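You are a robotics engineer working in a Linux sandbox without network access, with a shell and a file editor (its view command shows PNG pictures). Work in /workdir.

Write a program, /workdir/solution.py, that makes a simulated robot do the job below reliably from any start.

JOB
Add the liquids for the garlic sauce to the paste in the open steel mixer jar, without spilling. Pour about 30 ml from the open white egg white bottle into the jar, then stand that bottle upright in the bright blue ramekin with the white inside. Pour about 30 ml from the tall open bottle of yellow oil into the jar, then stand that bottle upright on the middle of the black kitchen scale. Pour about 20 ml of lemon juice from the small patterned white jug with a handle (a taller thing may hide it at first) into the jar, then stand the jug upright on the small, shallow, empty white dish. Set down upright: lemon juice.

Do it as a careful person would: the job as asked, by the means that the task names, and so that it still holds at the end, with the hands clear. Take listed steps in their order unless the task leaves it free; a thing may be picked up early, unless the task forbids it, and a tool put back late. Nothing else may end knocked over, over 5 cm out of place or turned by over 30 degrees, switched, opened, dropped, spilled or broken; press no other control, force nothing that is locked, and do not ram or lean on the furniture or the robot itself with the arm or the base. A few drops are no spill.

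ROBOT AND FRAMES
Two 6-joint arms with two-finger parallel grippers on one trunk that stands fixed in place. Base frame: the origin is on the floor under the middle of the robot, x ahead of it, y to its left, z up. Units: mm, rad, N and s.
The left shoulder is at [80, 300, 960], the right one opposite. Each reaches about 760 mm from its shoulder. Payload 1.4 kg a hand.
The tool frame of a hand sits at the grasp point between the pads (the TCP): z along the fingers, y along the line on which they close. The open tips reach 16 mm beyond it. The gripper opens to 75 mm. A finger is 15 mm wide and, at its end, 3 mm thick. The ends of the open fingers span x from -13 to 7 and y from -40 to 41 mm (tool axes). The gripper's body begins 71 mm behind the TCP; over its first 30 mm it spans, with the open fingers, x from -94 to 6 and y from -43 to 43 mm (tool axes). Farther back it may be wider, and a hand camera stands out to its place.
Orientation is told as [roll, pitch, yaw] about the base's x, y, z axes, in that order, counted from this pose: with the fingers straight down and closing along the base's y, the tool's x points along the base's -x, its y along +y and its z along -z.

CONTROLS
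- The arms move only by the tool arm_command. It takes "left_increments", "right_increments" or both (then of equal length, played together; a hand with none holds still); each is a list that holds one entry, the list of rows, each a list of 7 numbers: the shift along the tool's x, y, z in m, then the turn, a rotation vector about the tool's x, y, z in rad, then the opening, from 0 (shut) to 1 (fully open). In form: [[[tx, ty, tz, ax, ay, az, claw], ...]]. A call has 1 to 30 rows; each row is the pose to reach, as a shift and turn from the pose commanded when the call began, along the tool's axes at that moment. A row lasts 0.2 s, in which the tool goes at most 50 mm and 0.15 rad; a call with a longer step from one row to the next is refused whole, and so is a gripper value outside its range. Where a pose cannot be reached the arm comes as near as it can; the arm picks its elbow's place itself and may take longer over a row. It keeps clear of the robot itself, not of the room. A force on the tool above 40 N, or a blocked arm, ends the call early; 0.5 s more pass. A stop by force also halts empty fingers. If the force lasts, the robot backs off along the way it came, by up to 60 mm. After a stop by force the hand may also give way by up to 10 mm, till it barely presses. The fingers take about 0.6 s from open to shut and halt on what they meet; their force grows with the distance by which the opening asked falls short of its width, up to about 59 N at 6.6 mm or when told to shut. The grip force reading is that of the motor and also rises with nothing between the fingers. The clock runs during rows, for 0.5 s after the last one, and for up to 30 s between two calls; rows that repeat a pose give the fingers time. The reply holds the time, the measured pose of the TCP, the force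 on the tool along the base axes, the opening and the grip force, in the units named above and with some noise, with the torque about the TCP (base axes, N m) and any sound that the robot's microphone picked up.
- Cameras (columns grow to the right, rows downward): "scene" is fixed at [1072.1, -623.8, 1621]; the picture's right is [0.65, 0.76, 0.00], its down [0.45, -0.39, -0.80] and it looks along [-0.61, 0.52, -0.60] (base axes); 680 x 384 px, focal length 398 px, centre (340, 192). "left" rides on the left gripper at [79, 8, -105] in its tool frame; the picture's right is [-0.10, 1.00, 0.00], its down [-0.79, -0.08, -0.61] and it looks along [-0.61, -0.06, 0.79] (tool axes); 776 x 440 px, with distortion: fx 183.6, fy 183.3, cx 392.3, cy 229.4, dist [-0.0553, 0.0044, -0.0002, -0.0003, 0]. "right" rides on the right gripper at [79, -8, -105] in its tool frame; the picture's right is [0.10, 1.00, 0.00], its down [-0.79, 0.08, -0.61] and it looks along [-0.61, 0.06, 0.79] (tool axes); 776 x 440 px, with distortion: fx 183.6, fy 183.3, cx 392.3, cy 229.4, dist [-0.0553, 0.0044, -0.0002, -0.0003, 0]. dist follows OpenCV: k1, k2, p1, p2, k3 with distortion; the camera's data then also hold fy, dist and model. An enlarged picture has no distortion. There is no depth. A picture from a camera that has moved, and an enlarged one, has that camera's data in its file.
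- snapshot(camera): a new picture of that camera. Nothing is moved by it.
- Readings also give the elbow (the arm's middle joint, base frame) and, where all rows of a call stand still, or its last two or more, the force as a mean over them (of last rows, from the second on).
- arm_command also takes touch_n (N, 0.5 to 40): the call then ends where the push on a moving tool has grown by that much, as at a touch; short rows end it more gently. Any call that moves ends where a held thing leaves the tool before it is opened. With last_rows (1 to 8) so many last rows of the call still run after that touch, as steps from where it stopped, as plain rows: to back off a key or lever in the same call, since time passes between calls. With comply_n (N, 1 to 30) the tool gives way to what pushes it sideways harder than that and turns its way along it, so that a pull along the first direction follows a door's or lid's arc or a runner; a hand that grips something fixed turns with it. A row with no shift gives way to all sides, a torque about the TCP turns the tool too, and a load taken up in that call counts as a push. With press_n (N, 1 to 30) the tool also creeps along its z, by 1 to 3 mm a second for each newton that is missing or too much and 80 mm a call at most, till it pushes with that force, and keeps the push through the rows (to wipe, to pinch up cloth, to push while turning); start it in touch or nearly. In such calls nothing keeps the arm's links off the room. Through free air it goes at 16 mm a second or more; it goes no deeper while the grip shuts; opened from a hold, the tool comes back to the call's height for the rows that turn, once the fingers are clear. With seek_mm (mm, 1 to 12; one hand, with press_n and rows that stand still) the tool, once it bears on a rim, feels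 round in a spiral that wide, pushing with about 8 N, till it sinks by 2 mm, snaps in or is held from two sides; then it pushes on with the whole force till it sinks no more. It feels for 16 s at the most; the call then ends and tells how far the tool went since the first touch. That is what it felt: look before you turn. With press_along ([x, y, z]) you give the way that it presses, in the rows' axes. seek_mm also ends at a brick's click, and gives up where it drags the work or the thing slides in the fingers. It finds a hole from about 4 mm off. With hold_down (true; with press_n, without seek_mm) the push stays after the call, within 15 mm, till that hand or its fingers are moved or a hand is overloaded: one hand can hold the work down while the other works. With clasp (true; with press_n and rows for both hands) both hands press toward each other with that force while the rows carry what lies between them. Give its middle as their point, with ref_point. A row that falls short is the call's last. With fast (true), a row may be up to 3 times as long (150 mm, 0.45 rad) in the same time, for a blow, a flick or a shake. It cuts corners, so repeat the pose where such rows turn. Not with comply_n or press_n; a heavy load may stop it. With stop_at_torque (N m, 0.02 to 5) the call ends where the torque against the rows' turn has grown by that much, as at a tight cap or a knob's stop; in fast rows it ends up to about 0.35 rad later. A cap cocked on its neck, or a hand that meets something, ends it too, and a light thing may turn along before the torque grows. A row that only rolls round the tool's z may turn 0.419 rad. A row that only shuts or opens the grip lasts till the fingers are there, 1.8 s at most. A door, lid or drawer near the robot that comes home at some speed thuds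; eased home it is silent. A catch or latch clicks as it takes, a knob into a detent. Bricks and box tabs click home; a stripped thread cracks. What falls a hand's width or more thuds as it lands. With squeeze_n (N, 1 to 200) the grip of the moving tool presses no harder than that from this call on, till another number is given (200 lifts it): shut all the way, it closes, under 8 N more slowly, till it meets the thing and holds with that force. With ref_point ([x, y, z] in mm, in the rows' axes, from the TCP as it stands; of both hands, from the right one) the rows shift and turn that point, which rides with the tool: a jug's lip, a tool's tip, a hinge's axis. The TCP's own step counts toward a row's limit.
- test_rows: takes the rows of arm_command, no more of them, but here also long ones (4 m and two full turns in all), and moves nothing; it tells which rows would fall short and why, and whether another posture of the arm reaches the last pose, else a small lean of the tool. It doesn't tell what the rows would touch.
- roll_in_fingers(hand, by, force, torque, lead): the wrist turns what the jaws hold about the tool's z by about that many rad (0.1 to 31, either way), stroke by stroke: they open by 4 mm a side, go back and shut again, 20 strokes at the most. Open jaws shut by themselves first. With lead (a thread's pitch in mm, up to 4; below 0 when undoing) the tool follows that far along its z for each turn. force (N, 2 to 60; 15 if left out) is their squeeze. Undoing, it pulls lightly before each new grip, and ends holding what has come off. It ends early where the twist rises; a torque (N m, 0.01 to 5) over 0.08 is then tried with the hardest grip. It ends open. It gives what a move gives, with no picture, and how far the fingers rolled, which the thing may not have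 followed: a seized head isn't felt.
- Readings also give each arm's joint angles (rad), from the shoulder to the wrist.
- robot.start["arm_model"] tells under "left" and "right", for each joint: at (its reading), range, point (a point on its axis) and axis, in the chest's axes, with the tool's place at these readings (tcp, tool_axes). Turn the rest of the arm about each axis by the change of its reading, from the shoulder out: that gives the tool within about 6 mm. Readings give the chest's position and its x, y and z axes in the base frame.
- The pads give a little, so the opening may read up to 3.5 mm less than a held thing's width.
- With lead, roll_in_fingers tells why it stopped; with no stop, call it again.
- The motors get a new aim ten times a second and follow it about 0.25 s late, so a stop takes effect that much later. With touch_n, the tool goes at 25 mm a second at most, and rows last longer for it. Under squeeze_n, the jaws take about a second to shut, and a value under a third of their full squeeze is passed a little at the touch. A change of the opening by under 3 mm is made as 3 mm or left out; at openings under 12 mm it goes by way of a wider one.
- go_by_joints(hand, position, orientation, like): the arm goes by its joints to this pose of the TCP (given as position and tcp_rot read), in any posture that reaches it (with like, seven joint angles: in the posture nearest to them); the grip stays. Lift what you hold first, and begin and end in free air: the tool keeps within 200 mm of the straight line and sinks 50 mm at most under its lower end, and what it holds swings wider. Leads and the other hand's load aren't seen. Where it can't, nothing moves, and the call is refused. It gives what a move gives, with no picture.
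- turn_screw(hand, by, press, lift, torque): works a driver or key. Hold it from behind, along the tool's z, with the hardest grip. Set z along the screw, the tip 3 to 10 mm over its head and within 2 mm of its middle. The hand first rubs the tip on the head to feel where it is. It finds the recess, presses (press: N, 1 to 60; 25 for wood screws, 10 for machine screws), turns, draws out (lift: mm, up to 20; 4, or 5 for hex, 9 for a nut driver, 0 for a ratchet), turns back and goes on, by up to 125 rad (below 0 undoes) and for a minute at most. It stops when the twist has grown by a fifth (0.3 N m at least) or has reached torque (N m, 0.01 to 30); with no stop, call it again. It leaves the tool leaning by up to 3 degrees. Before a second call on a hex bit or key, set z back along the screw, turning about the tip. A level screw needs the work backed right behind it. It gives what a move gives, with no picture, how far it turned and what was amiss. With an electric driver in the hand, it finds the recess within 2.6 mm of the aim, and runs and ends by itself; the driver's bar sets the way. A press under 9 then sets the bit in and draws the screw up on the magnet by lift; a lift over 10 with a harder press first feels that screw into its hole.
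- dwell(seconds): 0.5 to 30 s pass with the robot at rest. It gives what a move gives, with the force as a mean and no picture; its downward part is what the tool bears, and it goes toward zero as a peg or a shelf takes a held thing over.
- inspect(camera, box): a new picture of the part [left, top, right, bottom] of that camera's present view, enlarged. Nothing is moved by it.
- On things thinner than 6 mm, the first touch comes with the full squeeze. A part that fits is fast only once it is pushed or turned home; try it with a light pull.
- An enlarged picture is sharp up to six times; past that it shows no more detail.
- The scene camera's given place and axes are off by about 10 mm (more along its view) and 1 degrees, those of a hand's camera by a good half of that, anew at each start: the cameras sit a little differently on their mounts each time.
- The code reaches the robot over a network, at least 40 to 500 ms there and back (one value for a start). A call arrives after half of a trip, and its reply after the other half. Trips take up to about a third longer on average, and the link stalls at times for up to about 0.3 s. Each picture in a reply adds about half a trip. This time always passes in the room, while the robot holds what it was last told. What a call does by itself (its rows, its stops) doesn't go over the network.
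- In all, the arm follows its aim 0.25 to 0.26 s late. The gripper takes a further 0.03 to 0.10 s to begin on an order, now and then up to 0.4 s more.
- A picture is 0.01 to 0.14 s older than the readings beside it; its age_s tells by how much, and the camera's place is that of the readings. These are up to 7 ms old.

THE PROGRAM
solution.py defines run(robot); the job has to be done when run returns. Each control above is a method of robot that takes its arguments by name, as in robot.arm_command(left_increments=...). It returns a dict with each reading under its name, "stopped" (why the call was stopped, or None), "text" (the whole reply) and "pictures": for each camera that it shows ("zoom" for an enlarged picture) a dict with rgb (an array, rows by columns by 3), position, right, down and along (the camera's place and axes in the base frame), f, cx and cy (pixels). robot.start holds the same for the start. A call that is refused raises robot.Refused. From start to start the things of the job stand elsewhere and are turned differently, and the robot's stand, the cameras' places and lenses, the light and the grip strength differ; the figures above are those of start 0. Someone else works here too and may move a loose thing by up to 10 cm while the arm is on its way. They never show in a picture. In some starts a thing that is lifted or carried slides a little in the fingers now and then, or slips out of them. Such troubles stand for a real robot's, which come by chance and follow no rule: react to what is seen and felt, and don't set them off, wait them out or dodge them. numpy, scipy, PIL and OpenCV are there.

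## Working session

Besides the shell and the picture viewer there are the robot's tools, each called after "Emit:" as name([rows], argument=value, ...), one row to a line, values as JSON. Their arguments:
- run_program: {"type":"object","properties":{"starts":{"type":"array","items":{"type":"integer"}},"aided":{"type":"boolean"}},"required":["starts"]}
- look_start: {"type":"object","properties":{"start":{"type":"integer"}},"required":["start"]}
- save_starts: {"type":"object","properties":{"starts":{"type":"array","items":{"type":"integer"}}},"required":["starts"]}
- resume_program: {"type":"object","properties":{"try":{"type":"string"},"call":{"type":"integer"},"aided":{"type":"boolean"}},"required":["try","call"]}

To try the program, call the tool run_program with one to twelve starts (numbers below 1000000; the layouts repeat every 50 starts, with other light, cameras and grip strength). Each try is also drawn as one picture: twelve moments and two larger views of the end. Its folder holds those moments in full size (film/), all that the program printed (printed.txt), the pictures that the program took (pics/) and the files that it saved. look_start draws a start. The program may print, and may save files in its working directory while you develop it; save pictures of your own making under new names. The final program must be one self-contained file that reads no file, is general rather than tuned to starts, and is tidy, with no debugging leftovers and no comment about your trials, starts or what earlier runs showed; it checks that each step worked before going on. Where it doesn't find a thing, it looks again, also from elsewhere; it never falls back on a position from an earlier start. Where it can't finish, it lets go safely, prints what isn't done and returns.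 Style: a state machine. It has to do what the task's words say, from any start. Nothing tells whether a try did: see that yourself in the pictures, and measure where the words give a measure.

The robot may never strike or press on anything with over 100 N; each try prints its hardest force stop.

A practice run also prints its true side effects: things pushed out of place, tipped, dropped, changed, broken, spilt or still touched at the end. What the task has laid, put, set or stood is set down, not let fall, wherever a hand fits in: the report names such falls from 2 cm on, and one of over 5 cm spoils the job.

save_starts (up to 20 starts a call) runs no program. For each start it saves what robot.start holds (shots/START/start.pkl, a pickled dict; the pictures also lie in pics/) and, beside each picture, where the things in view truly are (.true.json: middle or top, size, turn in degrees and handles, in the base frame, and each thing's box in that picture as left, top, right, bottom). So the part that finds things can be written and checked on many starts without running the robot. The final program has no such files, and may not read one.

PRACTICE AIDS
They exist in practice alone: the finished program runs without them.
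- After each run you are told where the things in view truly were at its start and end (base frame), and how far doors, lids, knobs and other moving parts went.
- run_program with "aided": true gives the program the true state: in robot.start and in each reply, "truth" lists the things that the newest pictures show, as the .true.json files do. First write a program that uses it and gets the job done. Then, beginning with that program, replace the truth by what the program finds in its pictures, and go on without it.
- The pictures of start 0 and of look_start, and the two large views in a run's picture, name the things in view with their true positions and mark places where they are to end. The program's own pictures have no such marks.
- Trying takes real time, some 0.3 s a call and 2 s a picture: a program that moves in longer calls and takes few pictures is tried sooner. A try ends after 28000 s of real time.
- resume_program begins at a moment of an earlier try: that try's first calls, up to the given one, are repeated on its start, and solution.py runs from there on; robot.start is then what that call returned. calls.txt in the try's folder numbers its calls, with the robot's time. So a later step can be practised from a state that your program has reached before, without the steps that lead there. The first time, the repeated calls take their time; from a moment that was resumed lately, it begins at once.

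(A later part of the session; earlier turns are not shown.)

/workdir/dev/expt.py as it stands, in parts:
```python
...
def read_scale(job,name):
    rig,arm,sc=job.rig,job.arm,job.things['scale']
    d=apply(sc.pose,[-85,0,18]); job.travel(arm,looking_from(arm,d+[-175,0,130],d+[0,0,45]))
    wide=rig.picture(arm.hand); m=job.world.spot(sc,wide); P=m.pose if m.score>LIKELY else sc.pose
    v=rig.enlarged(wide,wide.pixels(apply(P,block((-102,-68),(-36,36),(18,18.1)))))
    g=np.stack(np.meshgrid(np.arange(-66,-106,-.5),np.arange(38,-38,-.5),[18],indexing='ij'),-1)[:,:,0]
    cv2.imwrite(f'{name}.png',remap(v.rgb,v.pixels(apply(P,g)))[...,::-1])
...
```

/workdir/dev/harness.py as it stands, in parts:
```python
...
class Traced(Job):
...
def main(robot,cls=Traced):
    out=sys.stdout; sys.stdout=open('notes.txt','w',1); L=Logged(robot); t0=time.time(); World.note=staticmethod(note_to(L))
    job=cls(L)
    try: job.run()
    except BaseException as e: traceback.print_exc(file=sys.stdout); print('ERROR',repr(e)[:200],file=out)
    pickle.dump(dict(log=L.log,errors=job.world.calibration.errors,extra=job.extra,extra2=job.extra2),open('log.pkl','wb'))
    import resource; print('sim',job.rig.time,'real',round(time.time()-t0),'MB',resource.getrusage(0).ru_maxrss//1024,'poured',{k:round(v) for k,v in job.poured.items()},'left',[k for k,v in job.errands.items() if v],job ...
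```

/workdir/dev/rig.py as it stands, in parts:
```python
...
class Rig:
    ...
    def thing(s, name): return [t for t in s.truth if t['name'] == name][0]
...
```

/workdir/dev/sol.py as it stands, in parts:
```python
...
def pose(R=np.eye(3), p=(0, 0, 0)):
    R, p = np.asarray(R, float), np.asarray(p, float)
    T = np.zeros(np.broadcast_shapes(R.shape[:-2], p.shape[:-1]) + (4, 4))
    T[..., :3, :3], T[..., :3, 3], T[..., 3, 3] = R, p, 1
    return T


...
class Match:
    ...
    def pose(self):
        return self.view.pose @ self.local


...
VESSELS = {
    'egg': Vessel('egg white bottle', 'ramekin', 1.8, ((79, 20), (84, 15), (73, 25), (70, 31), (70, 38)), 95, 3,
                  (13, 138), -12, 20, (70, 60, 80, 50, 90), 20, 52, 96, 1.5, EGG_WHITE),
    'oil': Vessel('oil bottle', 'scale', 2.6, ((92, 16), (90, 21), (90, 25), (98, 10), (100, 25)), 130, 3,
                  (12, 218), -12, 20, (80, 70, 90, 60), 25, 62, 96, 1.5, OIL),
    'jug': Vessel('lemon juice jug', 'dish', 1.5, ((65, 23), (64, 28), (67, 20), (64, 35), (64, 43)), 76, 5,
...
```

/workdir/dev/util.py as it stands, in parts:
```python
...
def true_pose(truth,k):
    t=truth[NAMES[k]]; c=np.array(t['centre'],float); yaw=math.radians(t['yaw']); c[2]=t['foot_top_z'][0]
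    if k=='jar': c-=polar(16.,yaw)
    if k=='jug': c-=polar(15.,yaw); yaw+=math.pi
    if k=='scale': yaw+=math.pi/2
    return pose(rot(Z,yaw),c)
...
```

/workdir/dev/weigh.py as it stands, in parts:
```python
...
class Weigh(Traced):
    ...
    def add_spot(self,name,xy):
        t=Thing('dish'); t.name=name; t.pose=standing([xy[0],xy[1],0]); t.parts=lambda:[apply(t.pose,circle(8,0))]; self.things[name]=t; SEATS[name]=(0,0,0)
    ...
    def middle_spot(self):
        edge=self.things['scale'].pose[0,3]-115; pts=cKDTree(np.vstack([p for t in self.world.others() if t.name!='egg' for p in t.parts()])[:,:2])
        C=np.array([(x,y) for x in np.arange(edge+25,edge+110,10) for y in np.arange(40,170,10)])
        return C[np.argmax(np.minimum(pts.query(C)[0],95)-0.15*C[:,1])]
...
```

```bash
cd /workdir/dev; cat expt.py harness.py wshow.py weighed.py; ls ../runs | tail -30; ls ../cache | head -50
```

```text
"""Pour experiments with weighing (development only)."""
from harness import *
def read_scale(job,name):
    rig,arm,sc=job.rig,job.arm,job.things['scale']
    d=apply(sc.pose,[-85,0,18]); job.travel(arm,looking_from(arm,d+[-175,0,130],d+[0,0,45]))
    wide=rig.picture(arm.hand); m=job.world.spot(sc,wide); P=m.pose if m.score>LIKELY else sc.pose
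    v=rig.enlarged(wide,wide.pixels(apply(P,block((-102,-68),(-36,36),(18,18.1)))))
    g=np.stack(np.meshgrid(np.arange(-66,-106,-.5),np.arange(38,-38,-.5),[18],indexing='ij'),-1)[:,:,0]
    cv2.imwrite(f'{name}.png',remap(v.rgb,v.pixels(apply(P,g)))[...,::-1])
class Expt(Traced):
    which='egg'; cycles=3
    def survey(self):
        n=super().survey()
        VESSELS['egg'].goal=VESSELS['jug'].goal='scale'
        self.errands={k:[] for k in VESSELS}; self.errands[self.which]=['place']
        if self.which=='jug': VESSELS['oil'].goal='dish'; self.errands['oil']=['place']
        self.estimates=[]
        return n
    def look_over(self):
        views=self.scene_views()+[self.rig.picture(hand) for hand in SIDE]
        for k in {self.thing.name,'jar','scale'}:
            if self.things[k] is not self.arm.held and self.things[k].pose is not None: self.world.stays(self.things[k],views)
    def release(self):
        n=super().release()
        if self.thing.name!=self.which or self.errand: return n
        read_scale(self,f'w{self.weighings}'); self.weighings+=1
        self.estimates.append(round(self.poured[self.which],1)); self.poured[self.which]=0.0
        if self.weighings>self.cycles:
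            self.troubles.append(('est',self.estimates[1:])); return None
        self.errands[self.which]=['pour','place']
        return n
"""Development wrapper: logs every call, prints notes, compares with the truth."""
import sys, os, time, pickle, traceback
import sol
from sol import *
from util import true_pose, NAMES
np.set_printoptions(precision=1, suppress=True, linewidth=200)
import re; START=int((re.search(r'start(\d+)',os.getcwd()) or [0,0])[1])
def fmt(w):
    if isinstance(w,(float,np.floating)): return f'{w:.2f}'
    if isinstance(w,list): return '['+' '.join(map(fmt,w))+']'
    return str(w)
class Logged:
    def __init__(s,robot):
        s.robot=robot; s.start=robot.start; s.log=[]; s.truth={}; s.Refused=robot.Refused; s.n=0; s.keep('start',{},robot.start)
    def keep(s,name,kw,r):
        for t in r.get('truth') or []: s.truth[t['name']]=t
        s.log.append(dict(name=name,kw=kw,r={k:(v if k!='pictures' else {c:{a:b for a,b in p.items() if a!='rgb'} for c,p in v.items()}) for k,v in r.items() if k!='text'}))
    def __getattr__(s,name):
        def call(**kw):
            r=getattr(s.robot,name)(**kw); s.n+=1; s.keep(name,kw,r)
            if r.get('stopped'): print(s.n,'   STOPPED',r['stopped'])
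            for k in r:
                if 'out of reach' in k or 'short' in k: print(s.n,'   REACH',k[:40],str(r[k])[:90])
            return r
        return call
def note_to(L):
    def note(*w): print(f'{L.n:3d}',' '.join(map(fmt,w)),flush=True)
    return note
def compare(job,L):
    known=[t for t in job.world.others() if NAMES.get(t.name) in L.truth]
    if not known: return
    E=np.array([difference(t.pose,true_pose(L.truth,t.name)) for t in known]); m=np.median(E[:,:2],0)
    print('   vs truth: shift',m,' '.join(f'{t.name}{e[:2]-m}'+(f'{e[5]/DEG:.0f}d' if t.shape.turnable else '') for t,e in zip(known,E)),'missing',[t.name for t in job.things.values() if t.pose is None])
class Traced(Job):
    last=None; troubles=()
    def __init__(self,L):
        super().__init__(L); self.L=L; self.extra=[]; self.extra2=[]; self.troubles=[]; self.weighings=0
    def enter(self,state):
        if state.__name__!=self.last and {state.__name__,self.last}!={'pour','measure'}: self.note('STATE',state.__name__,self.rig.time)
        if self.last=='survey': compare(self,self.L)
        self.last=state.__name__
    def trace(self):
        e=sys.exc_info()[1]; self.troubles.append(f'{self.L.n} {self.last}: {str(e)[:70]}')
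        if not isinstance(e,Failed): traceback.print_exc(file=sys.stdout)
    twice=()
    def record(self,kind,flow=None):
        rig,w,d=self.rig,self.watch,self.dose; tilt=lean(self.thing.pose)/DEG
        if kind=='ready':
            self.second=None
            if self.thing.name in self.twice: self.second=self.by_hand if w is not self.by_hand else self.watch_from(self.first_view,self.scene_view(self.things['jar'].pose[:3,3]))
            self.ns={id(x):next(n for n in range(self.L.n,0,-1) if self.L.log[n]['kw'].get('camera')==x.wide.camera and self.L.log[n]['name']=='inspect') for x in (w,self.second) if x}
        for w,book in (w,self.extra),(self.second,self.extra2):
            if w is None: continue
            e=dict(kind=kind,name=self.thing.name,n=self.L.n,cycle=self.weighings,t=rig.time,began=rig.began,pause=rig.pause,tilt=tilt,hand=self.arm.hand,camera=w.wide.camera)
            if kind=='ready':
                v=w.gauge.view; e.update(kind='gauge',n=self.ns[id(w)],pose=v.pose,focal=v.focal,centre=v.centre,lip=w.gauge.lip,jar=shift(w.offset)@self.things['jar'].pose)
            if kind=='shot':
                if w is self.second:
                    try: f2=w.width()[0]
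                    except Failed: f2=-1.
                    self.note('      second',f2,'rows',w.gauge.rows); e['n']=self.L.n
                else: self.note('   t',d.time,'cmd',self.tilt,'tilt',tilt,'flow',flow,'model',d.mean(d.flow),'poured',d.mean(d.poured),'fill',d.mean(d.filling),'rows',w.gauge.rows)
                v,parts=w.last
                e.update(at=d.time,age=v.age,vessel=self.thing.pose.copy(),lip=self.way.lip_at(self.arm.tool)+w.offset,pose=v.pose,focal=v.focal,centre=v.centre,weight=self.arm.weight,q=self.arm.q,parts=[p.astype(np.float32) for p in parts],flow=flow)
            book.append(e)
def main(robot,cls=Traced):
    out=sys.stdout; sys.stdout=open('notes.txt','w',1); L=Logged(robot); t0=time.time(); World.note=staticmethod(note_to(L))
    job=cls(L)
    try: job.run()
    except BaseException as e: traceback.print_exc(file=sys.stdout); print('ERROR',repr(e)[:200],file=out)
    pickle.dump(dict(log=L.log,errors=job.world.calibration.errors,extra=job.extra,extra2=job.extra2),open('log.pkl','wb'))
    import resource; print('sim',job.rig.time,'real',round(time.time()-t0),'MB',resource.getrusage(0).ru_maxrss//1024,'poured',{k:round(v) for k,v in job.poured.items()},'left',[k for k,v in job.errands.items() if v],job.troubles,file=out); sys.stdout=out
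from mont import mont
import glob,cv2,sys,numpy as np
ims=[]
for a in sys.argv[2:]:
    for f in sorted(glob.glob('../runs/'+a+'*/w*.png')):
        im=cv2.copyMakeBorder(cv2.imread(f),16,2,2,2,cv2.BORDER_CONSTANT); cv2.putText(im,f.split('/')[2].replace('_start','.')+' '+f.split('/')[3][:-4],(2,12),0,.42,(0,255,255),1); ims.append(im)
mont(ims,int(sys.argv[1]),out='../pics/a.png',scale=1.2)
E,O,J=1.03,0.92,1.03
TRUE={k:round(v,1) for k,v in {'020_start3_0':12/J,'020_start3_1':19/J,'022_start3_0':3/J,'020_start51_0':35/E,'020_start51_1':33/E,'022_start2_0':31/O,'022_start2_1':27/O,'022_start2_2':29/O,
'023_start53_0':16/J,'023_start53_1':15/J,'023_start53_3':16/J,'023_start101_0':22/E,'023_start101_1':15/E,'023_start101_2':18/E,
'025_start150_0':28/E,'025_start150_1':28/E,'025_start150_2':34/E,'025_start153_0':21/J,'025_start153_1':18/J,
'026_start62_0':25/J,'026_start62_1':16/J,'026_start78_0':24/J,'026_start78_1':19/J,'026_start152_0':33/O,'026_start152_1':30/O,'026_start152_2':29/O,
'030_start200_0':27/E,'030_start200_1':26/E,'030_start201_0':26/E,'030_start201_1':27/E,'030_start250_0':31/E,'030_start250_1':29/E,
'030_start65_0':23/O,'030_start65_1':19/J,'030_start67_0':25/O,'030_start67_1':22/J,'030_start56_0':26/O,'030_start56_1':22/J,
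'034_start152_0':24/O,'034_start152_1':25/O,'034_start16_0':27/O,'034_start17_0':30/O,'034_start17_1':22/O,'034_start24_0':21/O,'034_start26_0':19/O,
'034_start31_0':21/O,'034_start31_1':21/O,'034_start31_2':21/J,'034_start32_0':23/O,'034_start32_2':25/J,'034_start33_0':24/O,'034_start33_1':18/O,'034_start33_2':25/J,
}.items()}
030_start67
031_start30
031_start31
031_start32
031_start33
032_start30
032_start31
032_start32
032_start33
033_start30
034_start152
034_start16
034_start17
034_start24
034_start26
034_start31
034_start32
034_start33
035_start34
035_start35
035_start36
035_start37
035_start38
035_start39
037_start34
037_start35
037_start36
037_start37
037_start38
037_start39
020_start3_0.pkl
020_start3_1.pkl
020_start51_0.pkl
020_start51_1.pkl
021_start10_0.pkl
021_start10_1.pkl
021_start10_2.pkl
021_start10_3.pkl
021_start10_4.pkl
021_start28_0.pkl
021_start28_1.pkl
021_start28_2.pkl
021_start2_0.pkl
021_start5_0.pkl
022_start100_0.pkl
022_start2_0.pkl
022_start2_1.pkl
022_start2_2.pkl
022_start3_0.pkl
022_start3_1.pkl
022_start3_2.pkl
022_start6_0.pkl
022_start6_1.pkl
022_start6_2.pkl
023_start101_0.pkl
023_start101_1.pkl
023_start101_2.pkl
023_start53_0.pkl
023_start53_1.pkl
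023_start53_3.pkl
023_start5_0.pkl
023_start5_1.pkl
023_start5_2.pkl
025_start150_0.pkl
025_start150_1.pkl
025_start150_2.pkl
025_start153_0.pkl
025_start153_1.pkl
025_start153_2.pkl
025_start153_3.pkl
025_start61_0.pkl
025_start61_1.pkl
025_start61_3.pkl
025_start8_0.pkl
025_start8_1.pkl
025_start8_2.pkl
026_start152_0.pkl
026_start152_1.pkl
026_start152_2.pkl
026_start25_0.pkl
```

```bash
cd /workdir/dev; cat > weigh2.py <<'E'
"""Scripted first pours with weighings; steps = (vessel, goal, pour, weigh)."""
from weigh import *
class Weigh2(Weigh):
    plan=[]
    def next_step(self):
        self.errands={k:[] for k in VESSELS}
        if not self.steps: return None
        k,goal,pour,self.weighs=self.steps.pop(0); VESSELS[k].goal=goal; self.errands[k]=['pour']*pour+['place']
        return self.choose
    def survey(self):
        Traced.survey(self)
        for k,t in self.things.items():
            if t.pose is None: t.pose=true_pose(self.L.truth,k); print('TRUTH USED',k)
        self.add_spot('spot',self.middle_spot()); self.add_spot('spot_oil',self.things['oil'].pose[:2,3])
        self.steps=list(self.plan)
        return self.next_step()
    def release(self):
        Traced.release(self)
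        if self.errand: return self.choose
        if self.weighs: read_scale(self,'w_'+self.thing.name); self.weighings+=1
        return self.next_step()
E
cat > ../solution.py <<'E'
import sys; sys.path.insert(0,'/workdir/dev')
from weigh2 import *
Weigh2.plan=[('oil','scale',0,0),('jug','dish',1,0),('oil','spot_oil',0,0),('jug','scale',0,1),('jug','dish',0,0),('egg','spot',1,0),('egg','scale',0,1)]
def run(robot): main(robot,Weigh2)
E
cd /workdir; python3 -c "import solution"
```

```text
(no output)
```

Emit:
run_program(starts=[30,31,32,33,38,39], aided=true)

```text
start 30: the program ran to its end; ended at 477 s after 386 calls; force stops 0; side effects: none; picture: runs/038_start30/film.png
truly, at the start (base frame, mm): egg white bottle middle [525.0, 223.0, 969.0], turned 105.0 degrees; steel mixer jar middle [654.0, -20.0, 986.0], turned -180.0 degrees; ramekin middle [651.0, 341.0, 923.0], turned -141.0 degrees; oil bottle middle [639.0, -152.0, 1009.0], turned 9.0 degrees; kitchen scale pan top [598.0, -350.0, 918.0], turned -90.0 degrees; lemon juice jug middle [747.0, -273.0, 940.0], turned 76.0 degrees; dip dish middle [516.0, -180.0, 913.0], turned -52.0 degrees; kitchen scale tare button middle [494.0, -405.0, 919.0], slid to -0.0 (shut 0.0, open 2.0); egg white bottle cap middle [550.0, 350.0, 908.0], turned -90.0 degrees; kitchen scale middle [580.0, -350.0, 909.0], turned -90.0 degrees; lid clip middle [510.0, 591.0, 918.0], turned to 0.0 degrees (shut 0.0, open 95.0); lid clip middle [636.0, 534.0, 918.0], turned to 0.0 degrees (shut 0.0, open 95.0); domed lid middle [590.0, 600.0, 950.0], turned -90.0 degrees; small feed cap middle [590.0, 600.0, 1004.0], turned -90.0 degrees; top drawer middle [689.0, -58.0, 779.0], slid to 0.0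 (shut 0.0, open 475.0); salt pot middle [750.0, -515.0, 920.0], turned -90.0 degrees
truly, at the end (base frame, mm): egg white bottle middle [594.0, -350.0, 987.0], turned 40.0 degrees; steel mixer jar middle [654.0, -20.0, 986.0], turned -180.0 degrees; ramekin middle [651.0, 341.0, 923.0], turned -141.0 degrees; oil bottle middle [644.0, -148.0, 1009.0], turned 29.0 degrees; kitchen scale pan top [598.0, -350.0, 918.0], turned -90.0 degrees; lemon juice jug middle [527.0, -167.0, 948.0], turned 58.0 degrees; dip dish middle [516.0, -180.0, 913.0], turned -52.0 degrees; kitchen scale tare button middle [494.0, -405.0, 919.0], slid to -0.0 (shut 0.0, open 2.0); kitchen scale middle [580.0, -350.0, 909.0], turned -90.0 degrees; egg white bottle cap middle [550.0, 350.0, 908.0], turned -90.0 degrees; salt pot middle [750.0, -515.0, 920.0], turned -90.0 degrees; small feed cap middle [590.0, 600.0, 1004.0], turned -90.0 degrees; domed lid middle [590.0, 600.0, 950.0], turned -90.0 degrees; lid clip middle [636.0, 534.0, 918.0], turned to 0.0 degrees (shut 0.0, open 95.0)
truly, parts that move: kitchen scale tare button slides from 0 (shut) to 2 (open) mm: -0 at the start, -0 to -0 on the way, -0 at the end; lid clip turns from 0 (shut) to 95 (open) degrees: 0 at the start, 0 to 0 on the way, 0 at the end; lid clip turns from 0 (shut) to 95 (open) degrees: 0 at the start, 0 to 0 on the way, 0 at the end; top drawer slides from 0 (shut) to 475 (open) mm: 0 at the start, 0 to 0 on the way, 0 at the end; speed dial turns from 0 (shut) to 120 (open) degrees: 0 at the start, 0 to 0 on the way, 0 at the end; overload reset button slides from 0 (shut) to 3 (open) mm: -0 at the start, -0 to -0 on the way, -0 at the end; lid clip turns from 0 (shut) to 95 (open) degrees: 0 at the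 start, 0 to 0 on the way, 0 at the end; drive coupler turns from 0 (shut) to 360 (open) degrees: -0 at the start, -0 to -0 on the way, -0 at the end
sim 476.8 real 2976 MB 392 poured {'egg': 30, 'oil': 0, 'jug': 20} left [] []

start 31: the program ran to its end; ended at 539 s after 383 calls; force stops 0; side effects: none; picture: runs/038_start31/film.png
truly, at the start (base frame, mm): egg white bottle middle [415.0, 177.0, 969.0], turned -58.0 degrees; steel mixer jar middle [554.0, -20.0, 986.0], turned -180.0 degrees; ramekin middle [557.0, 288.0, 923.0], turned -9.0 degrees; oil bottle middle [503.0, -191.0, 1009.0], turned 115.0 degrees; kitchen scale pan top [498.0, -350.0, 918.0], turned -90.0 degrees; lemon juice jug middle [620.0, -184.0, 940.0], turned 90.0 degrees; dip dish middle [391.0, -146.0, 913.0], turned -5.0 degrees; kitchen scale tare button middle [394.0, -405.0, 919.0], slid to -0.0 (shut 0.0, open 2.0); egg white bottle cap middle [450.0, 350.0, 908.0], turned -90.0 degrees; kitchen scale middle [480.0, -350.0, 909.0], turned -90.0 degrees; lid clip middle [410.0, 591.0, 918.0], turned to 0.0 degrees (shut 0.0, open 95.0); lid clip middle [536.0, 534.0, 918.0], turned to 0.0 degrees (shut 0.0, open 95.0); domed lid middle [490.0, 600.0, 950.0], turned -90.0 degrees; small feed cap middle [490.0, 600.0, 1004.0], turned -90.0 degrees; top drawer middle [589.0, -58.0, 779.0], slid to 0.0 (shut 0.0, open 475.0); whipping rotor middle [570.0, -20.0, 941.0], turned to -0.0 degrees (shut 0.0, open 360.0)
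truly, at the end (base frame, mm): egg white bottle middle [497.0, -351.0, 987.0], turned -131.0 degrees; steel mixer jar middle [554.0, -20.0, 986.0], turned -180.0 degrees; ramekin middle [557.0, 288.0, 923.0], turned -9.0 degrees; oil bottle middle [510.0, -191.0, 1009.0], turned 115.0 degrees; kitchen scale pan top [498.0, -350.0, 918.0], turned -90.0 degrees; lemon juice jug middle [400.0, -131.0, 948.0], turned 64.0 degrees; dip dish middle [391.0, -146.0, 913.0], turned -5.0 degrees; kitchen scale tare button middle [394.0, -405.0, 919.0], slid to -0.0 (shut 0.0, open 2.0); kitchen scale middle [480.0, -350.0, 909.0], turned -90.0 degrees; egg white bottle cap middle [450.0, 350.0, 908.0], turned -90.0 degrees; small feed cap middle [490.0, 600.0, 1004.0], turned -90.0 degrees; lid clip middle [536.0, 534.0, 918.0], turned to 0.0 degrees (shut 0.0, open 95.0); domed lid middle [490.0, 600.0, 950.0], turned -90.0 degrees; salt pot middle [650.0, -515.0, 920.0], turned -90.0 degrees; speed dial middle [662.0, 103.0, 970.0], turned to 0.0 degrees (shut 0.0, open 120.0); overload reset button middle [695.0, 89.0, 1032.0], slid to -0.0 (shut 0.0, open 3.0)
truly, parts that move: kitchen scale tare button slides from 0 (shut) to 2 (open) mm: -0 at the start, -0 to -0 on the way, -0 at the end; lid clip turns from 0 (shut) to 95 (open) degrees: 0 at the start, 0 to 0 on the way, 0 at the end; lid clip turns from 0 (shut) to 95 (open) degrees: 0 at the start, 0 to 0 on the way, 0 at the end; top drawer slides from 0 (shut) to 475 (open) mm: 0 at the start, 0 to 0 on the way, 0 at the end; whipping rotor turns from 0 (shut) to 360 (open) degrees: -0 at the start, -0 to -0 on the way, 0 at the end; speed dial turns from 0 (shut) to 120 (open) degrees: 0 at the start, 0 to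 0 on the way, 0 at the end; overload reset button slides from 0 (shut) to 3 (open) mm: -0 at the start, -0 to -0 on the way, -0 at the end; drive coupler turns from 0 (shut) to 360 (open) degrees: -0 at the start, -0 to -0 on the way, -0 at the end
sim 537.8 real 3157 MB 389 poured {'egg': 30, 'oil': 0, 'jug': 20} left [] []

start 32: the program ran to its end; ended at 521 s after 393 calls; force stops 0; side effects: none; picture: runs/038_start32/film.png
truly, at the start (base frame, mm): egg white bottle middle [517.0, 152.0, 969.0], turned 2.0 degrees; steel mixer jar middle [654.0, -20.0, 986.0], turned -180.0 degrees; ramekin middle [594.0, 251.0, 923.0], turned -87.0 degrees; oil bottle middle [635.0, -162.0, 1009.0], turned -131.0 degrees; kitchen scale pan top [598.0, -350.0, 918.0], turned -90.0 degrees; lemon juice jug middle [730.0, -225.0, 940.0], turned -90.0 degrees; dip dish middle [488.0, -182.0, 913.0], turned -172.0 degrees; kitchen scale tare button middle [494.0, -405.0, 919.0], slid to -0.0 (shut 0.0, open 2.0); egg white bottle cap middle [550.0, 350.0, 908.0], turned -90.0 degrees; kitchen scale middle [580.0, -350.0, 909.0], turned -90.0 degrees; lid clip middle [510.0, 591.0, 918.0], turned to 0.0 degrees (shut 0.0, open 95.0); lid clip middle [636.0, 534.0, 918.0], turned to 0.0 degrees (shut 0.0, open 95.0); domed lid middle [590.0, 600.0, 950.0], turned -90.0 degrees; small feed cap middle [590.0, 600.0, 1004.0], turned -90.0 degrees; top drawer middle [689.0, -58.0, 779.0], slid to 0.0 (shut 0.0, open 475.0); whipping rotor middle [670.0, -20.0, 941.0], turned to -0.0 degrees (shut 0.0, open 360.0)
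truly, at the end (base frame, mm): egg white bottle middle [597.0, -350.0, 987.0], turned -56.0 degrees; steel mixer jar middle [654.0, -20.0, 986.0], turned 180.0 degrees; ramekin middle [594.0, 251.0, 923.0], turned -87.0 degrees; oil bottle middle [638.0, -159.0, 1009.0], turned -91.0 degrees; kitchen scale pan top [598.0, -350.0, 918.0], turned -90.0 degrees; lemon juice jug middle [502.0, -186.0, 948.0], turned -19.0 degrees; dip dish middle [488.0, -182.0, 913.0], turned -172.0 degrees; kitchen scale tare button middle [494.0, -405.0, 919.0], slid to -0.0 (shut 0.0, open 2.0); kitchen scale middle [580.0, -350.0, 909.0], turned -90.0 degrees; egg white bottle cap middle [550.0, 350.0, 908.0], turned -90.0 degrees; salt pot middle [750.0, -515.0, 920.0], turned -90.0 degrees; domed lid middle [590.0, 600.0, 950.0], turned -90.0 degrees; lid clip middle [636.0, 534.0, 918.0], turned to 0.0 degrees (shut 0.0, open 95.0)
truly, parts that move: kitchen scale tare button slides from 0 (shut) to 2 (open) mm: -0 at the start, -0 to -0 on the way, -0 at the end; lid clip turns from 0 (shut) to 95 (open) degrees: 0 at the start, 0 to 0 on the way, 0 at the end; lid clip turns from 0 (shut) to 95 (open) degrees: 0 at the start, 0 to 0 on the way, 0 at the end; top drawer slides from 0 (shut) to 475 (open) mm: 0 at the start, 0 to 0 on the way, 0 at the end; whipping rotor turns from 0 (shut) to 360 (open) degrees: -0 at the start, -0 to -0 on the way, -0 at the end; speed dial turns from 0 (shut) to 120 (open) degrees: 0 at the start, 0 to 0 on the way, 0 at the end; overload reset button slides from 0 (shut) to 3 (open) mm: -0 at the start, -0 to -0 on the way, -0 at the end; lid clip turns from 0 (shut) to 95 (open) degrees: 0 at the start, 0 to 0 on the way, 0 at the end
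sim 520.0 real 3072 MB 385 poured {'egg': 30, 'oil': 0, 'jug': 20} left [] ['70 lift: the lemon juice jug has slid in the fingers']

start 33: the program ran to its end; ended at 431 s after 404 calls; force stops 0; side effects: none; picture: runs/038_start33/film.png
truly, at the start (base frame, mm): egg white bottle middle [589.0, 239.0, 969.0], turned 40.0 degrees; steel mixer jar middle [636.0, -4.0, 986.0], turned -178.0 degrees; ramekin middle [631.0, 346.0, 923.0], turned -90.0 degrees; oil bottle middle [638.0, -214.0, 1009.0], turned 103.0 degrees; kitchen scale pan top [598.0, -350.0, 918.0], turned -90.0 degrees; lemon juice jug middle [730.0, -225.0, 940.0], turned -90.0 degrees; dip dish middle [533.0, -172.0, 913.0], turned 9.0 degrees; kitchen scale tare button middle [494.0, -405.0, 919.0], slid to -0.0 (shut 0.0, open 2.0); egg white bottle cap middle [550.0, 350.0, 908.0], turned -90.0 degrees; kitchen scale middle [580.0, -350.0, 909.0], turned -90.0 degrees; lid clip middle [510.0, 591.0, 918.0], turned to 0.0 degrees (shut 0.0, open 95.0); lid clip middle [636.0, 534.0, 918.0], turned to 0.0 degrees (shut 0.0, open 95.0); domed lid middle [590.0, 600.0, 950.0], turned -90.0 degrees; small feed cap middle [590.0, 600.0, 1004.0], turned -90.0 degrees; top drawer middle [689.0, -58.0, 779.0], slid to 0.0 (shut 0.0, open 475.0); salt pot middle [750.0, -515.0, 920.0], turned -90.0 degrees
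truly, at the end (base frame, mm): egg white bottle middle [594.0, -349.0, 987.0], turned -28.0 degrees; steel mixer jar middle [636.0, -4.0, 986.0], turned -178.0 degrees; ramekin middle [631.0, 346.0, 923.0], turned -90.0 degrees; oil bottle middle [643.0, -212.0, 1009.0], turned 103.0 degrees; kitchen scale pan top [598.0, -350.0, 918.0], turned -90.0 degrees; lemon juice jug middle [546.0, -175.0, 948.0], turned -11.0 degrees; dip dish middle [533.0, -172.0, 913.0], turned 9.0 degrees; kitchen scale tare button middle [494.0, -405.0, 919.0], slid to -0.0 (shut 0.0, open 2.0); kitchen scale middle [580.0, -350.0, 909.0], turned -90.0 degrees; egg white bottle cap middle [550.0, 350.0, 908.0], turned -90.0 degrees; salt pot middle [750.0, -515.0, 920.0], turned -90.0 degrees; small feed cap middle [590.0, 600.0, 1004.0], turned -90.0 degrees; domed lid middle [590.0, 600.0, 950.0], turned -90.0 degrees; lid clip middle [636.0, 534.0, 918.0], turned to 0.0 degrees (shut 0.0, open 95.0)
truly, parts that move: kitchen scale tare button slides from 0 (shut) to 2 (open) mm: -0 at the start, -0 to -0 on the way, -0 at the end; lid clip turns from 0 (shut) to 95 (open) degrees: 0 at the start, 0 to 0 on the way, 0 at the end; lid clip turns from 0 (shut) to 95 (open) degrees: 0 at the start, 0 to 0 on the way, 0 at the end; top drawer slides from 0 (shut) to 475 (open) mm: 0 at the start, 0 to 0 on the way, 0 at the end; whipping rotor turns from 0 (shut) to 360 (open) degrees: -0 at the start, -0 to -0 on the way, -0 at the end; speed dial turns from 0 (shut) to 120 (open) degrees: 0 at the start, 0 to 0 on the way, 0 at the end; overload reset button slides from 0 (shut) to 3 (open) mm: -0 at the start, -0 to -0 on the way, -0 at the end; lid clip turns from 0 (shut) to 95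 (open) degrees: 0 at the start, 0 to 0 on the way, 0 at the end
sim 430.9 real 2809 MB 395 poured {'egg': 31, 'oil': 0, 'jug': 21} left [] []

start 38: the program ran to its end; ended at 557 s after 367 calls; force stops 0; side effects: none; picture: runs/038_start38/film.png
truly, at the start (base frame, mm): egg white bottle middle [590.0, 126.0, 969.0], turned 14.0 degrees; steel mixer jar middle [520.0, -19.0, 986.0], turned -2.0 degrees; ramekin middle [507.0, 257.0, 923.0], turned 144.0 degrees; oil bottle middle [530.0, -190.0, 1009.0], turned -90.0 degrees; kitchen scale pan top [498.0, -350.0, 918.0], turned -90.0 degrees; lemon juice jug middle [646.0, -204.0, 940.0], turned -103.0 degrees; dip dish middle [439.0, -169.0, 913.0], turned 88.0 degrees; kitchen scale tare button middle [394.0, -405.0, 919.0], slid to -0.0 (shut 0.0, open 2.0); egg white bottle cap middle [450.0, 350.0, 908.0], turned -90.0 degrees; kitchen scale middle [480.0, -350.0, 909.0], turned -90.0 degrees; lid clip middle [410.0, 591.0, 918.0], turned to 0.0 degrees (shut 0.0, open 95.0); lid clip middle [536.0, 534.0, 918.0], turned to 0.0 degrees (shut 0.0, open 95.0); domed lid middle [490.0, 600.0, 950.0], turned -90.0 degrees; small feed cap middle [490.0, 600.0, 1004.0], turned -90.0 degrees; top drawer middle [589.0, -58.0, 779.0], slid to 0.0 (shut 0.0, open 475.0); salt pot middle [650.0, -515.0, 920.0], turned -90.0 degrees
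truly, at the end (base frame, mm): egg white bottle middle [497.0, -353.0, 987.0], turned -49.0 degrees; steel mixer jar middle [520.0, -19.0, 986.0], turned -2.0 degrees; ramekin middle [507.0, 257.0, 923.0], turned 144.0 degrees; oil bottle middle [536.0, -190.0, 1009.0], turned -90.0 degrees; kitchen scale pan top [498.0, -350.0, 918.0], turned -90.0 degrees; lemon juice jug middle [452.0, -184.0, 948.0], turned -61.0 degrees; dip dish middle [439.0, -169.0, 913.0], turned 88.0 degrees; kitchen scale tare button middle [394.0, -405.0, 919.0], slid to -0.0 (shut 0.0, open 2.0); kitchen scale middle [480.0, -350.0, 909.0], turned -90.0 degrees; egg white bottle cap middle [450.0, 350.0, 908.0], turned -90.0 degrees; small feed cap middle [490.0, 600.0, 1004.0], turned -90.0 degrees; lid clip middle [410.0, 591.0, 918.0], turned to 0.0 degrees (shut 0.0, open 95.0); lid clip middle [536.0, 534.0, 918.0], turned to 0.0 degrees (shut 0.0, open 95.0); domed lid middle [490.0, 600.0, 950.0], turned -90.0 degrees; salt pot middle [650.0, -515.0, 920.0], turned -90.0 degrees; speed dial middle [662.0, 103.0, 970.0], turned to 0.0 degrees (shut 0.0, open 120.0)
truly, parts that move: kitchen scale tare button slides from 0 (shut) to 2 (open) mm: -0 at the start, -0 to -0 on the way, -0 at the end; lid clip turns from 0 (shut) to 95 (open) degrees: 0 at the start, 0 to 0 on the way, 0 at the end; lid clip turns from 0 (shut) to 95 (open) degrees: 0 at the start, 0 to 0 on the way, 0 at the end; top drawer slides from 0 (shut) to 475 (open) mm: 0 at the start, 0 to 0 on the way, 0 at the end; speed dial turns from 0 (shut) to 120 (open) degrees: 0 at the start, 0 to 0 on the way, 0 at the end; whipping rotor turns from 0 (shut) to 360 (open) degrees: -0 at the start, -0 to -0 on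 the way, -0 at the end; drive coupler turns from 0 (shut) to 360 (open) degrees: -0 at the start, -0 to -0 on the way, -0 at the end; lid clip turns from 0 (shut) to 95 (open) degrees: 0 at the start, 0 to 0 on the way, 0 at the end
sim 555.4 real 3400 MB 385 poured {'egg': 30, 'oil': 0, 'jug': 21} left [] []

start 39: the program ran to its end; ended at 534 s after 380 calls; force stops 0; side effects: none; picture: runs/038_start39/film.png
truly, at the start (base frame, mm): egg white bottle middle [470.0, 56.0, 969.0], turned -73.0 degrees; steel mixer jar middle [554.0, -120.0, 986.0], turned -180.0 degrees; ramekin middle [563.0, 254.0, 923.0], turned -147.0 degrees; oil bottle middle [542.0, -303.0, 1009.0], turned 19.0 degrees; kitchen scale pan top [498.0, -450.0, 918.0], turned -90.0 degrees; lemon juice jug middle [647.0, -340.0, 940.0], turned 104.0 degrees; dip dish middle [428.0, -267.0, 913.0], turned -89.0 degrees; egg white bottle cap middle [450.0, 250.0, 908.0], turned -90.0 degrees; lid clip middle [410.0, 491.0, 918.0], turned to 0.0 degrees (shut 0.0, open 95.0); kitchen scale tare button middle [394.0, -505.0, 919.0], slid to -0.0 (shut 0.0, open 2.0); kitchen scale middle [480.0, -450.0, 909.0], turned -90.0 degrees; lid clip middle [536.0, 434.0, 918.0], turned to 0.0 degrees (shut 0.0, open 95.0); domed lid middle [490.0, 500.0, 950.0], turned -90.0 degrees; small feed cap middle [490.0, 500.0, 1004.0], turned -90.0 degrees; top drawer middle [589.0, -158.0, 779.0], slid to 0.0 (shut 0.0, open 475.0); second drawer middle [589.0, -158.0, 635.0], slid to 0.0 (shut 0.0, open 475.0)
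truly, at the end (base frame, mm): egg white bottle middle [498.0, -449.0, 987.0], turned -145.0 degrees; steel mixer jar middle [554.0, -120.0, 986.0], turned 180.0 degrees; ramekin middle [563.0, 254.0, 923.0], turned -147.0 degrees; oil bottle middle [546.0, -304.0, 1009.0], turned 15.0 degrees; kitchen scale pan top [498.0, -450.0, 918.0], turned -90.0 degrees; lemon juice jug middle [441.0, -256.0, 948.0], turned 46.0 degrees; dip dish middle [428.0, -267.0, 913.0], turned -89.0 degrees; kitchen scale tare button middle [394.0, -505.0, 919.0], slid to -0.0 (shut 0.0, open 2.0); kitchen scale middle [480.0, -450.0, 909.0], turned -90.0 degrees; small feed cap middle [490.0, 500.0, 1004.0], turned -90.0 degrees; egg white bottle cap middle [450.0, 250.0, 908.0], turned -90.0 degrees; domed lid middle [490.0, 500.0, 950.0], turned -90.0 degrees; lid clip middle [536.0, 434.0, 918.0], turned to 0.0 degrees (shut 0.0, open 95.0); salt pot middle [650.0, -615.0, 920.0], turned -90.0 degrees
truly, parts that move: lid clip turns from 0 (shut) to 95 (open) degrees: 0 at the start, 0 to 0 on the way, 0 at the end; kitchen scale tare button slides from 0 (shut) to 2 (open) mm: -0 at the start, -0 to -0 on the way, -0 at the end; lid clip turns from 0 (shut) to 95 (open) degrees: 0 at the start, 0 to 0 on the way, 0 at the end; top drawer slides from 0 (shut) to 475 (open) mm: 0 at the start, 0 to 0 on the way, 0 at the end; second drawer slides from 0 (shut) to 475 (open) mm: 0 at the start, 0 to 0 on the way, 0 at the end; speed dial turns from 0 (shut) to 120 (open) degrees: 0 at the start, 0 to 0 on the way, 0 at the end; drive coupler turns from 0 (shut) to 360 (open) degrees: -0 at the start, -0 to -0 on the way, -0 at the end; overload reset button slides from 0 (shut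) to 3 (open) mm: -0 at the start, -0 to -0 on the way, -0 at the end
sim 532.7 real 3097 MB 478 poured {'egg': 30, 'oil': 0, 'jug': 20} left [] ['68 reach_in: the jug is not where it was']
```

```bash
cd /workdir; cp final_v2.py solution.py; cd dev; python3 wshow.py 6 038 032_start30; for n in 38 39; do echo == $n; grep -v "^ *[0-9]* *t \|sight" ../runs/038_start$n/notes.txt | sed -n 1,200p | grep -n "grip\|STATE reach\|closed\|recover\|not where\|pour \|poured\|first" | head -30; done; grep -n -A14 "STATE reach_in" ../runs/038_start39/notes.txt | sed -n 16,60p
```

```text
== 38
12: 20 grip 22.00 right 12.84 90 25
13: 25 STATE reach_in 60.90
15: 34 closed 59.70
16: 35 first 0.48 0.62 [-0.7  1.  -0.1  0.3  0.9 -0. ]
29: 56 grip -2.25 right -4.56 64 35
30: 61 STATE reach_in 113.40
32: 69 closed 48.50
33: 70 first 0.48 0.81 [-0.1 -0.1 -0.  -0.6  0.1 -0. ]
38: 72 pour 8.21 136.96 26 20 aside 53.00
44: 84 STATE pour 151.80
46:117 poured 20.80
57:136 grip 13.47 right -7.09 92 16
58:139 STATE reach_in 226.80
60:146 closed 59.70
61:147 first 0.63 0.62 [-0.3 -0.8 -0.  -0.8  1.  -0. ]
74:164 grip 24.00 right 19.43 65 23
75:169 STATE reach_in 272.30
78:179 closed 48.50
79:180 first 0.54 0.63 [-0.3  0.3 -0.1  0.   0.1  0.1]
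92:204 grip 23.00 right -6.45 64 28
93:207 STATE reach_in 327.30
95:217 closed 50.20
96:218 first 0.49 0.63 [ 3.  -0.2  1.   0.   0.  -0.5]
109:241 grip 17.88 left -22.84 79 20
110:246 STATE reach_in 385.50
112:254 closed 54.80
113:255 first 0.59 0.92 [ 0.1  1.1 -0.1  0.6  0.5 -0. ]
118:257 pour 17.79 -109.71 15 20 aside -70.00
123:269 STATE pour 419.10
125:312 poured 29.98
== 39
12: 20 grip 20.29 right 14.54 90 25
13: 23 STATE reach_in 56.10
15: 29 closed 60.90
16: 30 first 0.60 0.70 [-0.  -0.2 -0.  -0.6  0.4  0. ]
30: 54 grip -10.44 right -0.26 64 43
31: 59 STATE reach_in 105.50
34:reach in: the jug is not where it was
35: 68 STATE recover 112.40
42: 81 grip 6.34 right -9.59 64 28
43: 86 STATE reach_in 147.60
45: 95 closed 49.30
46: 96 first 0.51 0.84 [ 0.1  0.3  0.   0.4 -0.   0.1]
51: 98 pour 9.16 -70.64 0 45 aside -61.00
56:110 STATE pour 183.50
58:146 poured 19.93
69:165 grip 22.00 right -18.87 90 25
71:171 STATE reach_in 253.90
73:178 closed 61.20
74:179 first 0.58 0.61 [-0.3  0.5 -0.1  0.3  1.6 -0. ]
87:194 grip 24.00 right 5.02 65 23
88:197 STATE reach_in 291.20
90:203 closed 48.80
91:204 first 0.53 0.61 [-0.   0.7  0.   0.5 -0.1  0. ]
104:227 grip 23.00 right -18.81 64 28
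105:230 STATE reach_in 338.60
107:237 closed 49.30
108:238 first 0.57 0.73 [ 2.6 -0.5  1.1  0.4 -0.4  0.2]
121:256 grip 18.01 left -30.36 84 15
122:261 STATE reach_in 381.80
124:270 closed 54.10
--
43: 59 STATE reach_in 105.50
44- 60 sight jug 0.50 1.00 [-0.6 -0.6 -0.3 -0.2 -0.3 -0.1]
45- 63 sight jug 0.47 1.00 [-0.2 -4.2 -1.3 -0.5 -0.2  2.4]
46- 65 sight jug 0.30 1.00 [ 1.1 -3.5 -1.3  0.1 -0.  -0.1]
47- 68 stays jug 0.04 [0.26 0.33] [0.40 1.00]
48- 68 find jug -0.01 [0.23 0.31]
49-reach in: the jug is not where it was
50- 68 STATE recover 112.40
51- 70 STATE choose 117.80
52- 70 STATE search 117.80
53- 77 find jug 0.21 [0.59]
54- 81 find jug 0.78 [0.59 0.66 0.66]
55- 81 STATE choose 138.60
56- 81 STATE approach 138.60
57- 81 grip 6.34 right -9.59 64 28
--
60: 86 STATE reach_in 147.60
61- 87 sight jug 0.51 1.00 [-0.8 -1.8  2.1 -0.4 -0.1 -1.1]
62- 89 sight jug 0.47 1.00 [-0.5 -1.4  0.2 -0.2 -0.3 -1.9]
63- 91 sight jug 0.43 0.94 [-2.9  2.6  2.5 -0.1 -0.2  0.6]
64- 94 STATE close 157.70
65- 95 closed 49.30
66- 96 sight jug 0.51 0.84 [ 3.2  0.5  0.3  0.3 -0.   4.6]
67- 96 first 0.51 0.84 [ 0.1  0.3  0.   0.4 -0.   0.1]
68- 96 STATE lift 159.60
69- 98 held 0.49 0.53 0.90 [-3.1 -0.3 -1.4 -0.4 -0.4 -0. ] 2.02 49.30
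70- 98 STATE choose 162.60
71- 98 STATE carry_to_jar 162.60
72- 98 pour 9.16 -70.64 0 45 aside -61.00
73-100 sight jar 0.52 0.60 [ 0.1  3.   1.8  0.2 -0.2 -0.2]
74-102 sight jar 0.51 0.68 [-0.2 -1.7 -1.   0.1 -0.2  2.9]
--
122:171 STATE reach_in 253.90
123-172 sight oil 0.50 0.88 [ 1.5  0.7 -0.2  0.4  0.4 -0. ]
124-174 sight oil 0.53 0.89 [-0.1  0.3  0.4  0.3  0.4  0. ]
125-176 sight oil 0.57 0.73 [-1.9 -0.4  0.8  0.2  0.9 -0. ]
126-177 STATE close 260.50
127-178 closed 61.20
128-179 sight oil 0.56 0.60 [-0.3 -0.5  0.7  0.3  1.1  0. ]
129-179 first 0.58 0.61 [-0.3  0.5 -0.1  0.3  1.6 -0. ]
130-179 STATE lift 262.30
131-181 held 0.55 0.58 0.67 [ 0.7 -0.7  0.1 -0.9 -0.3  0. ] 2.61 61.20
132-181 STATE choose 265.30
133-181 STATE carry_to_goal 265.30
```

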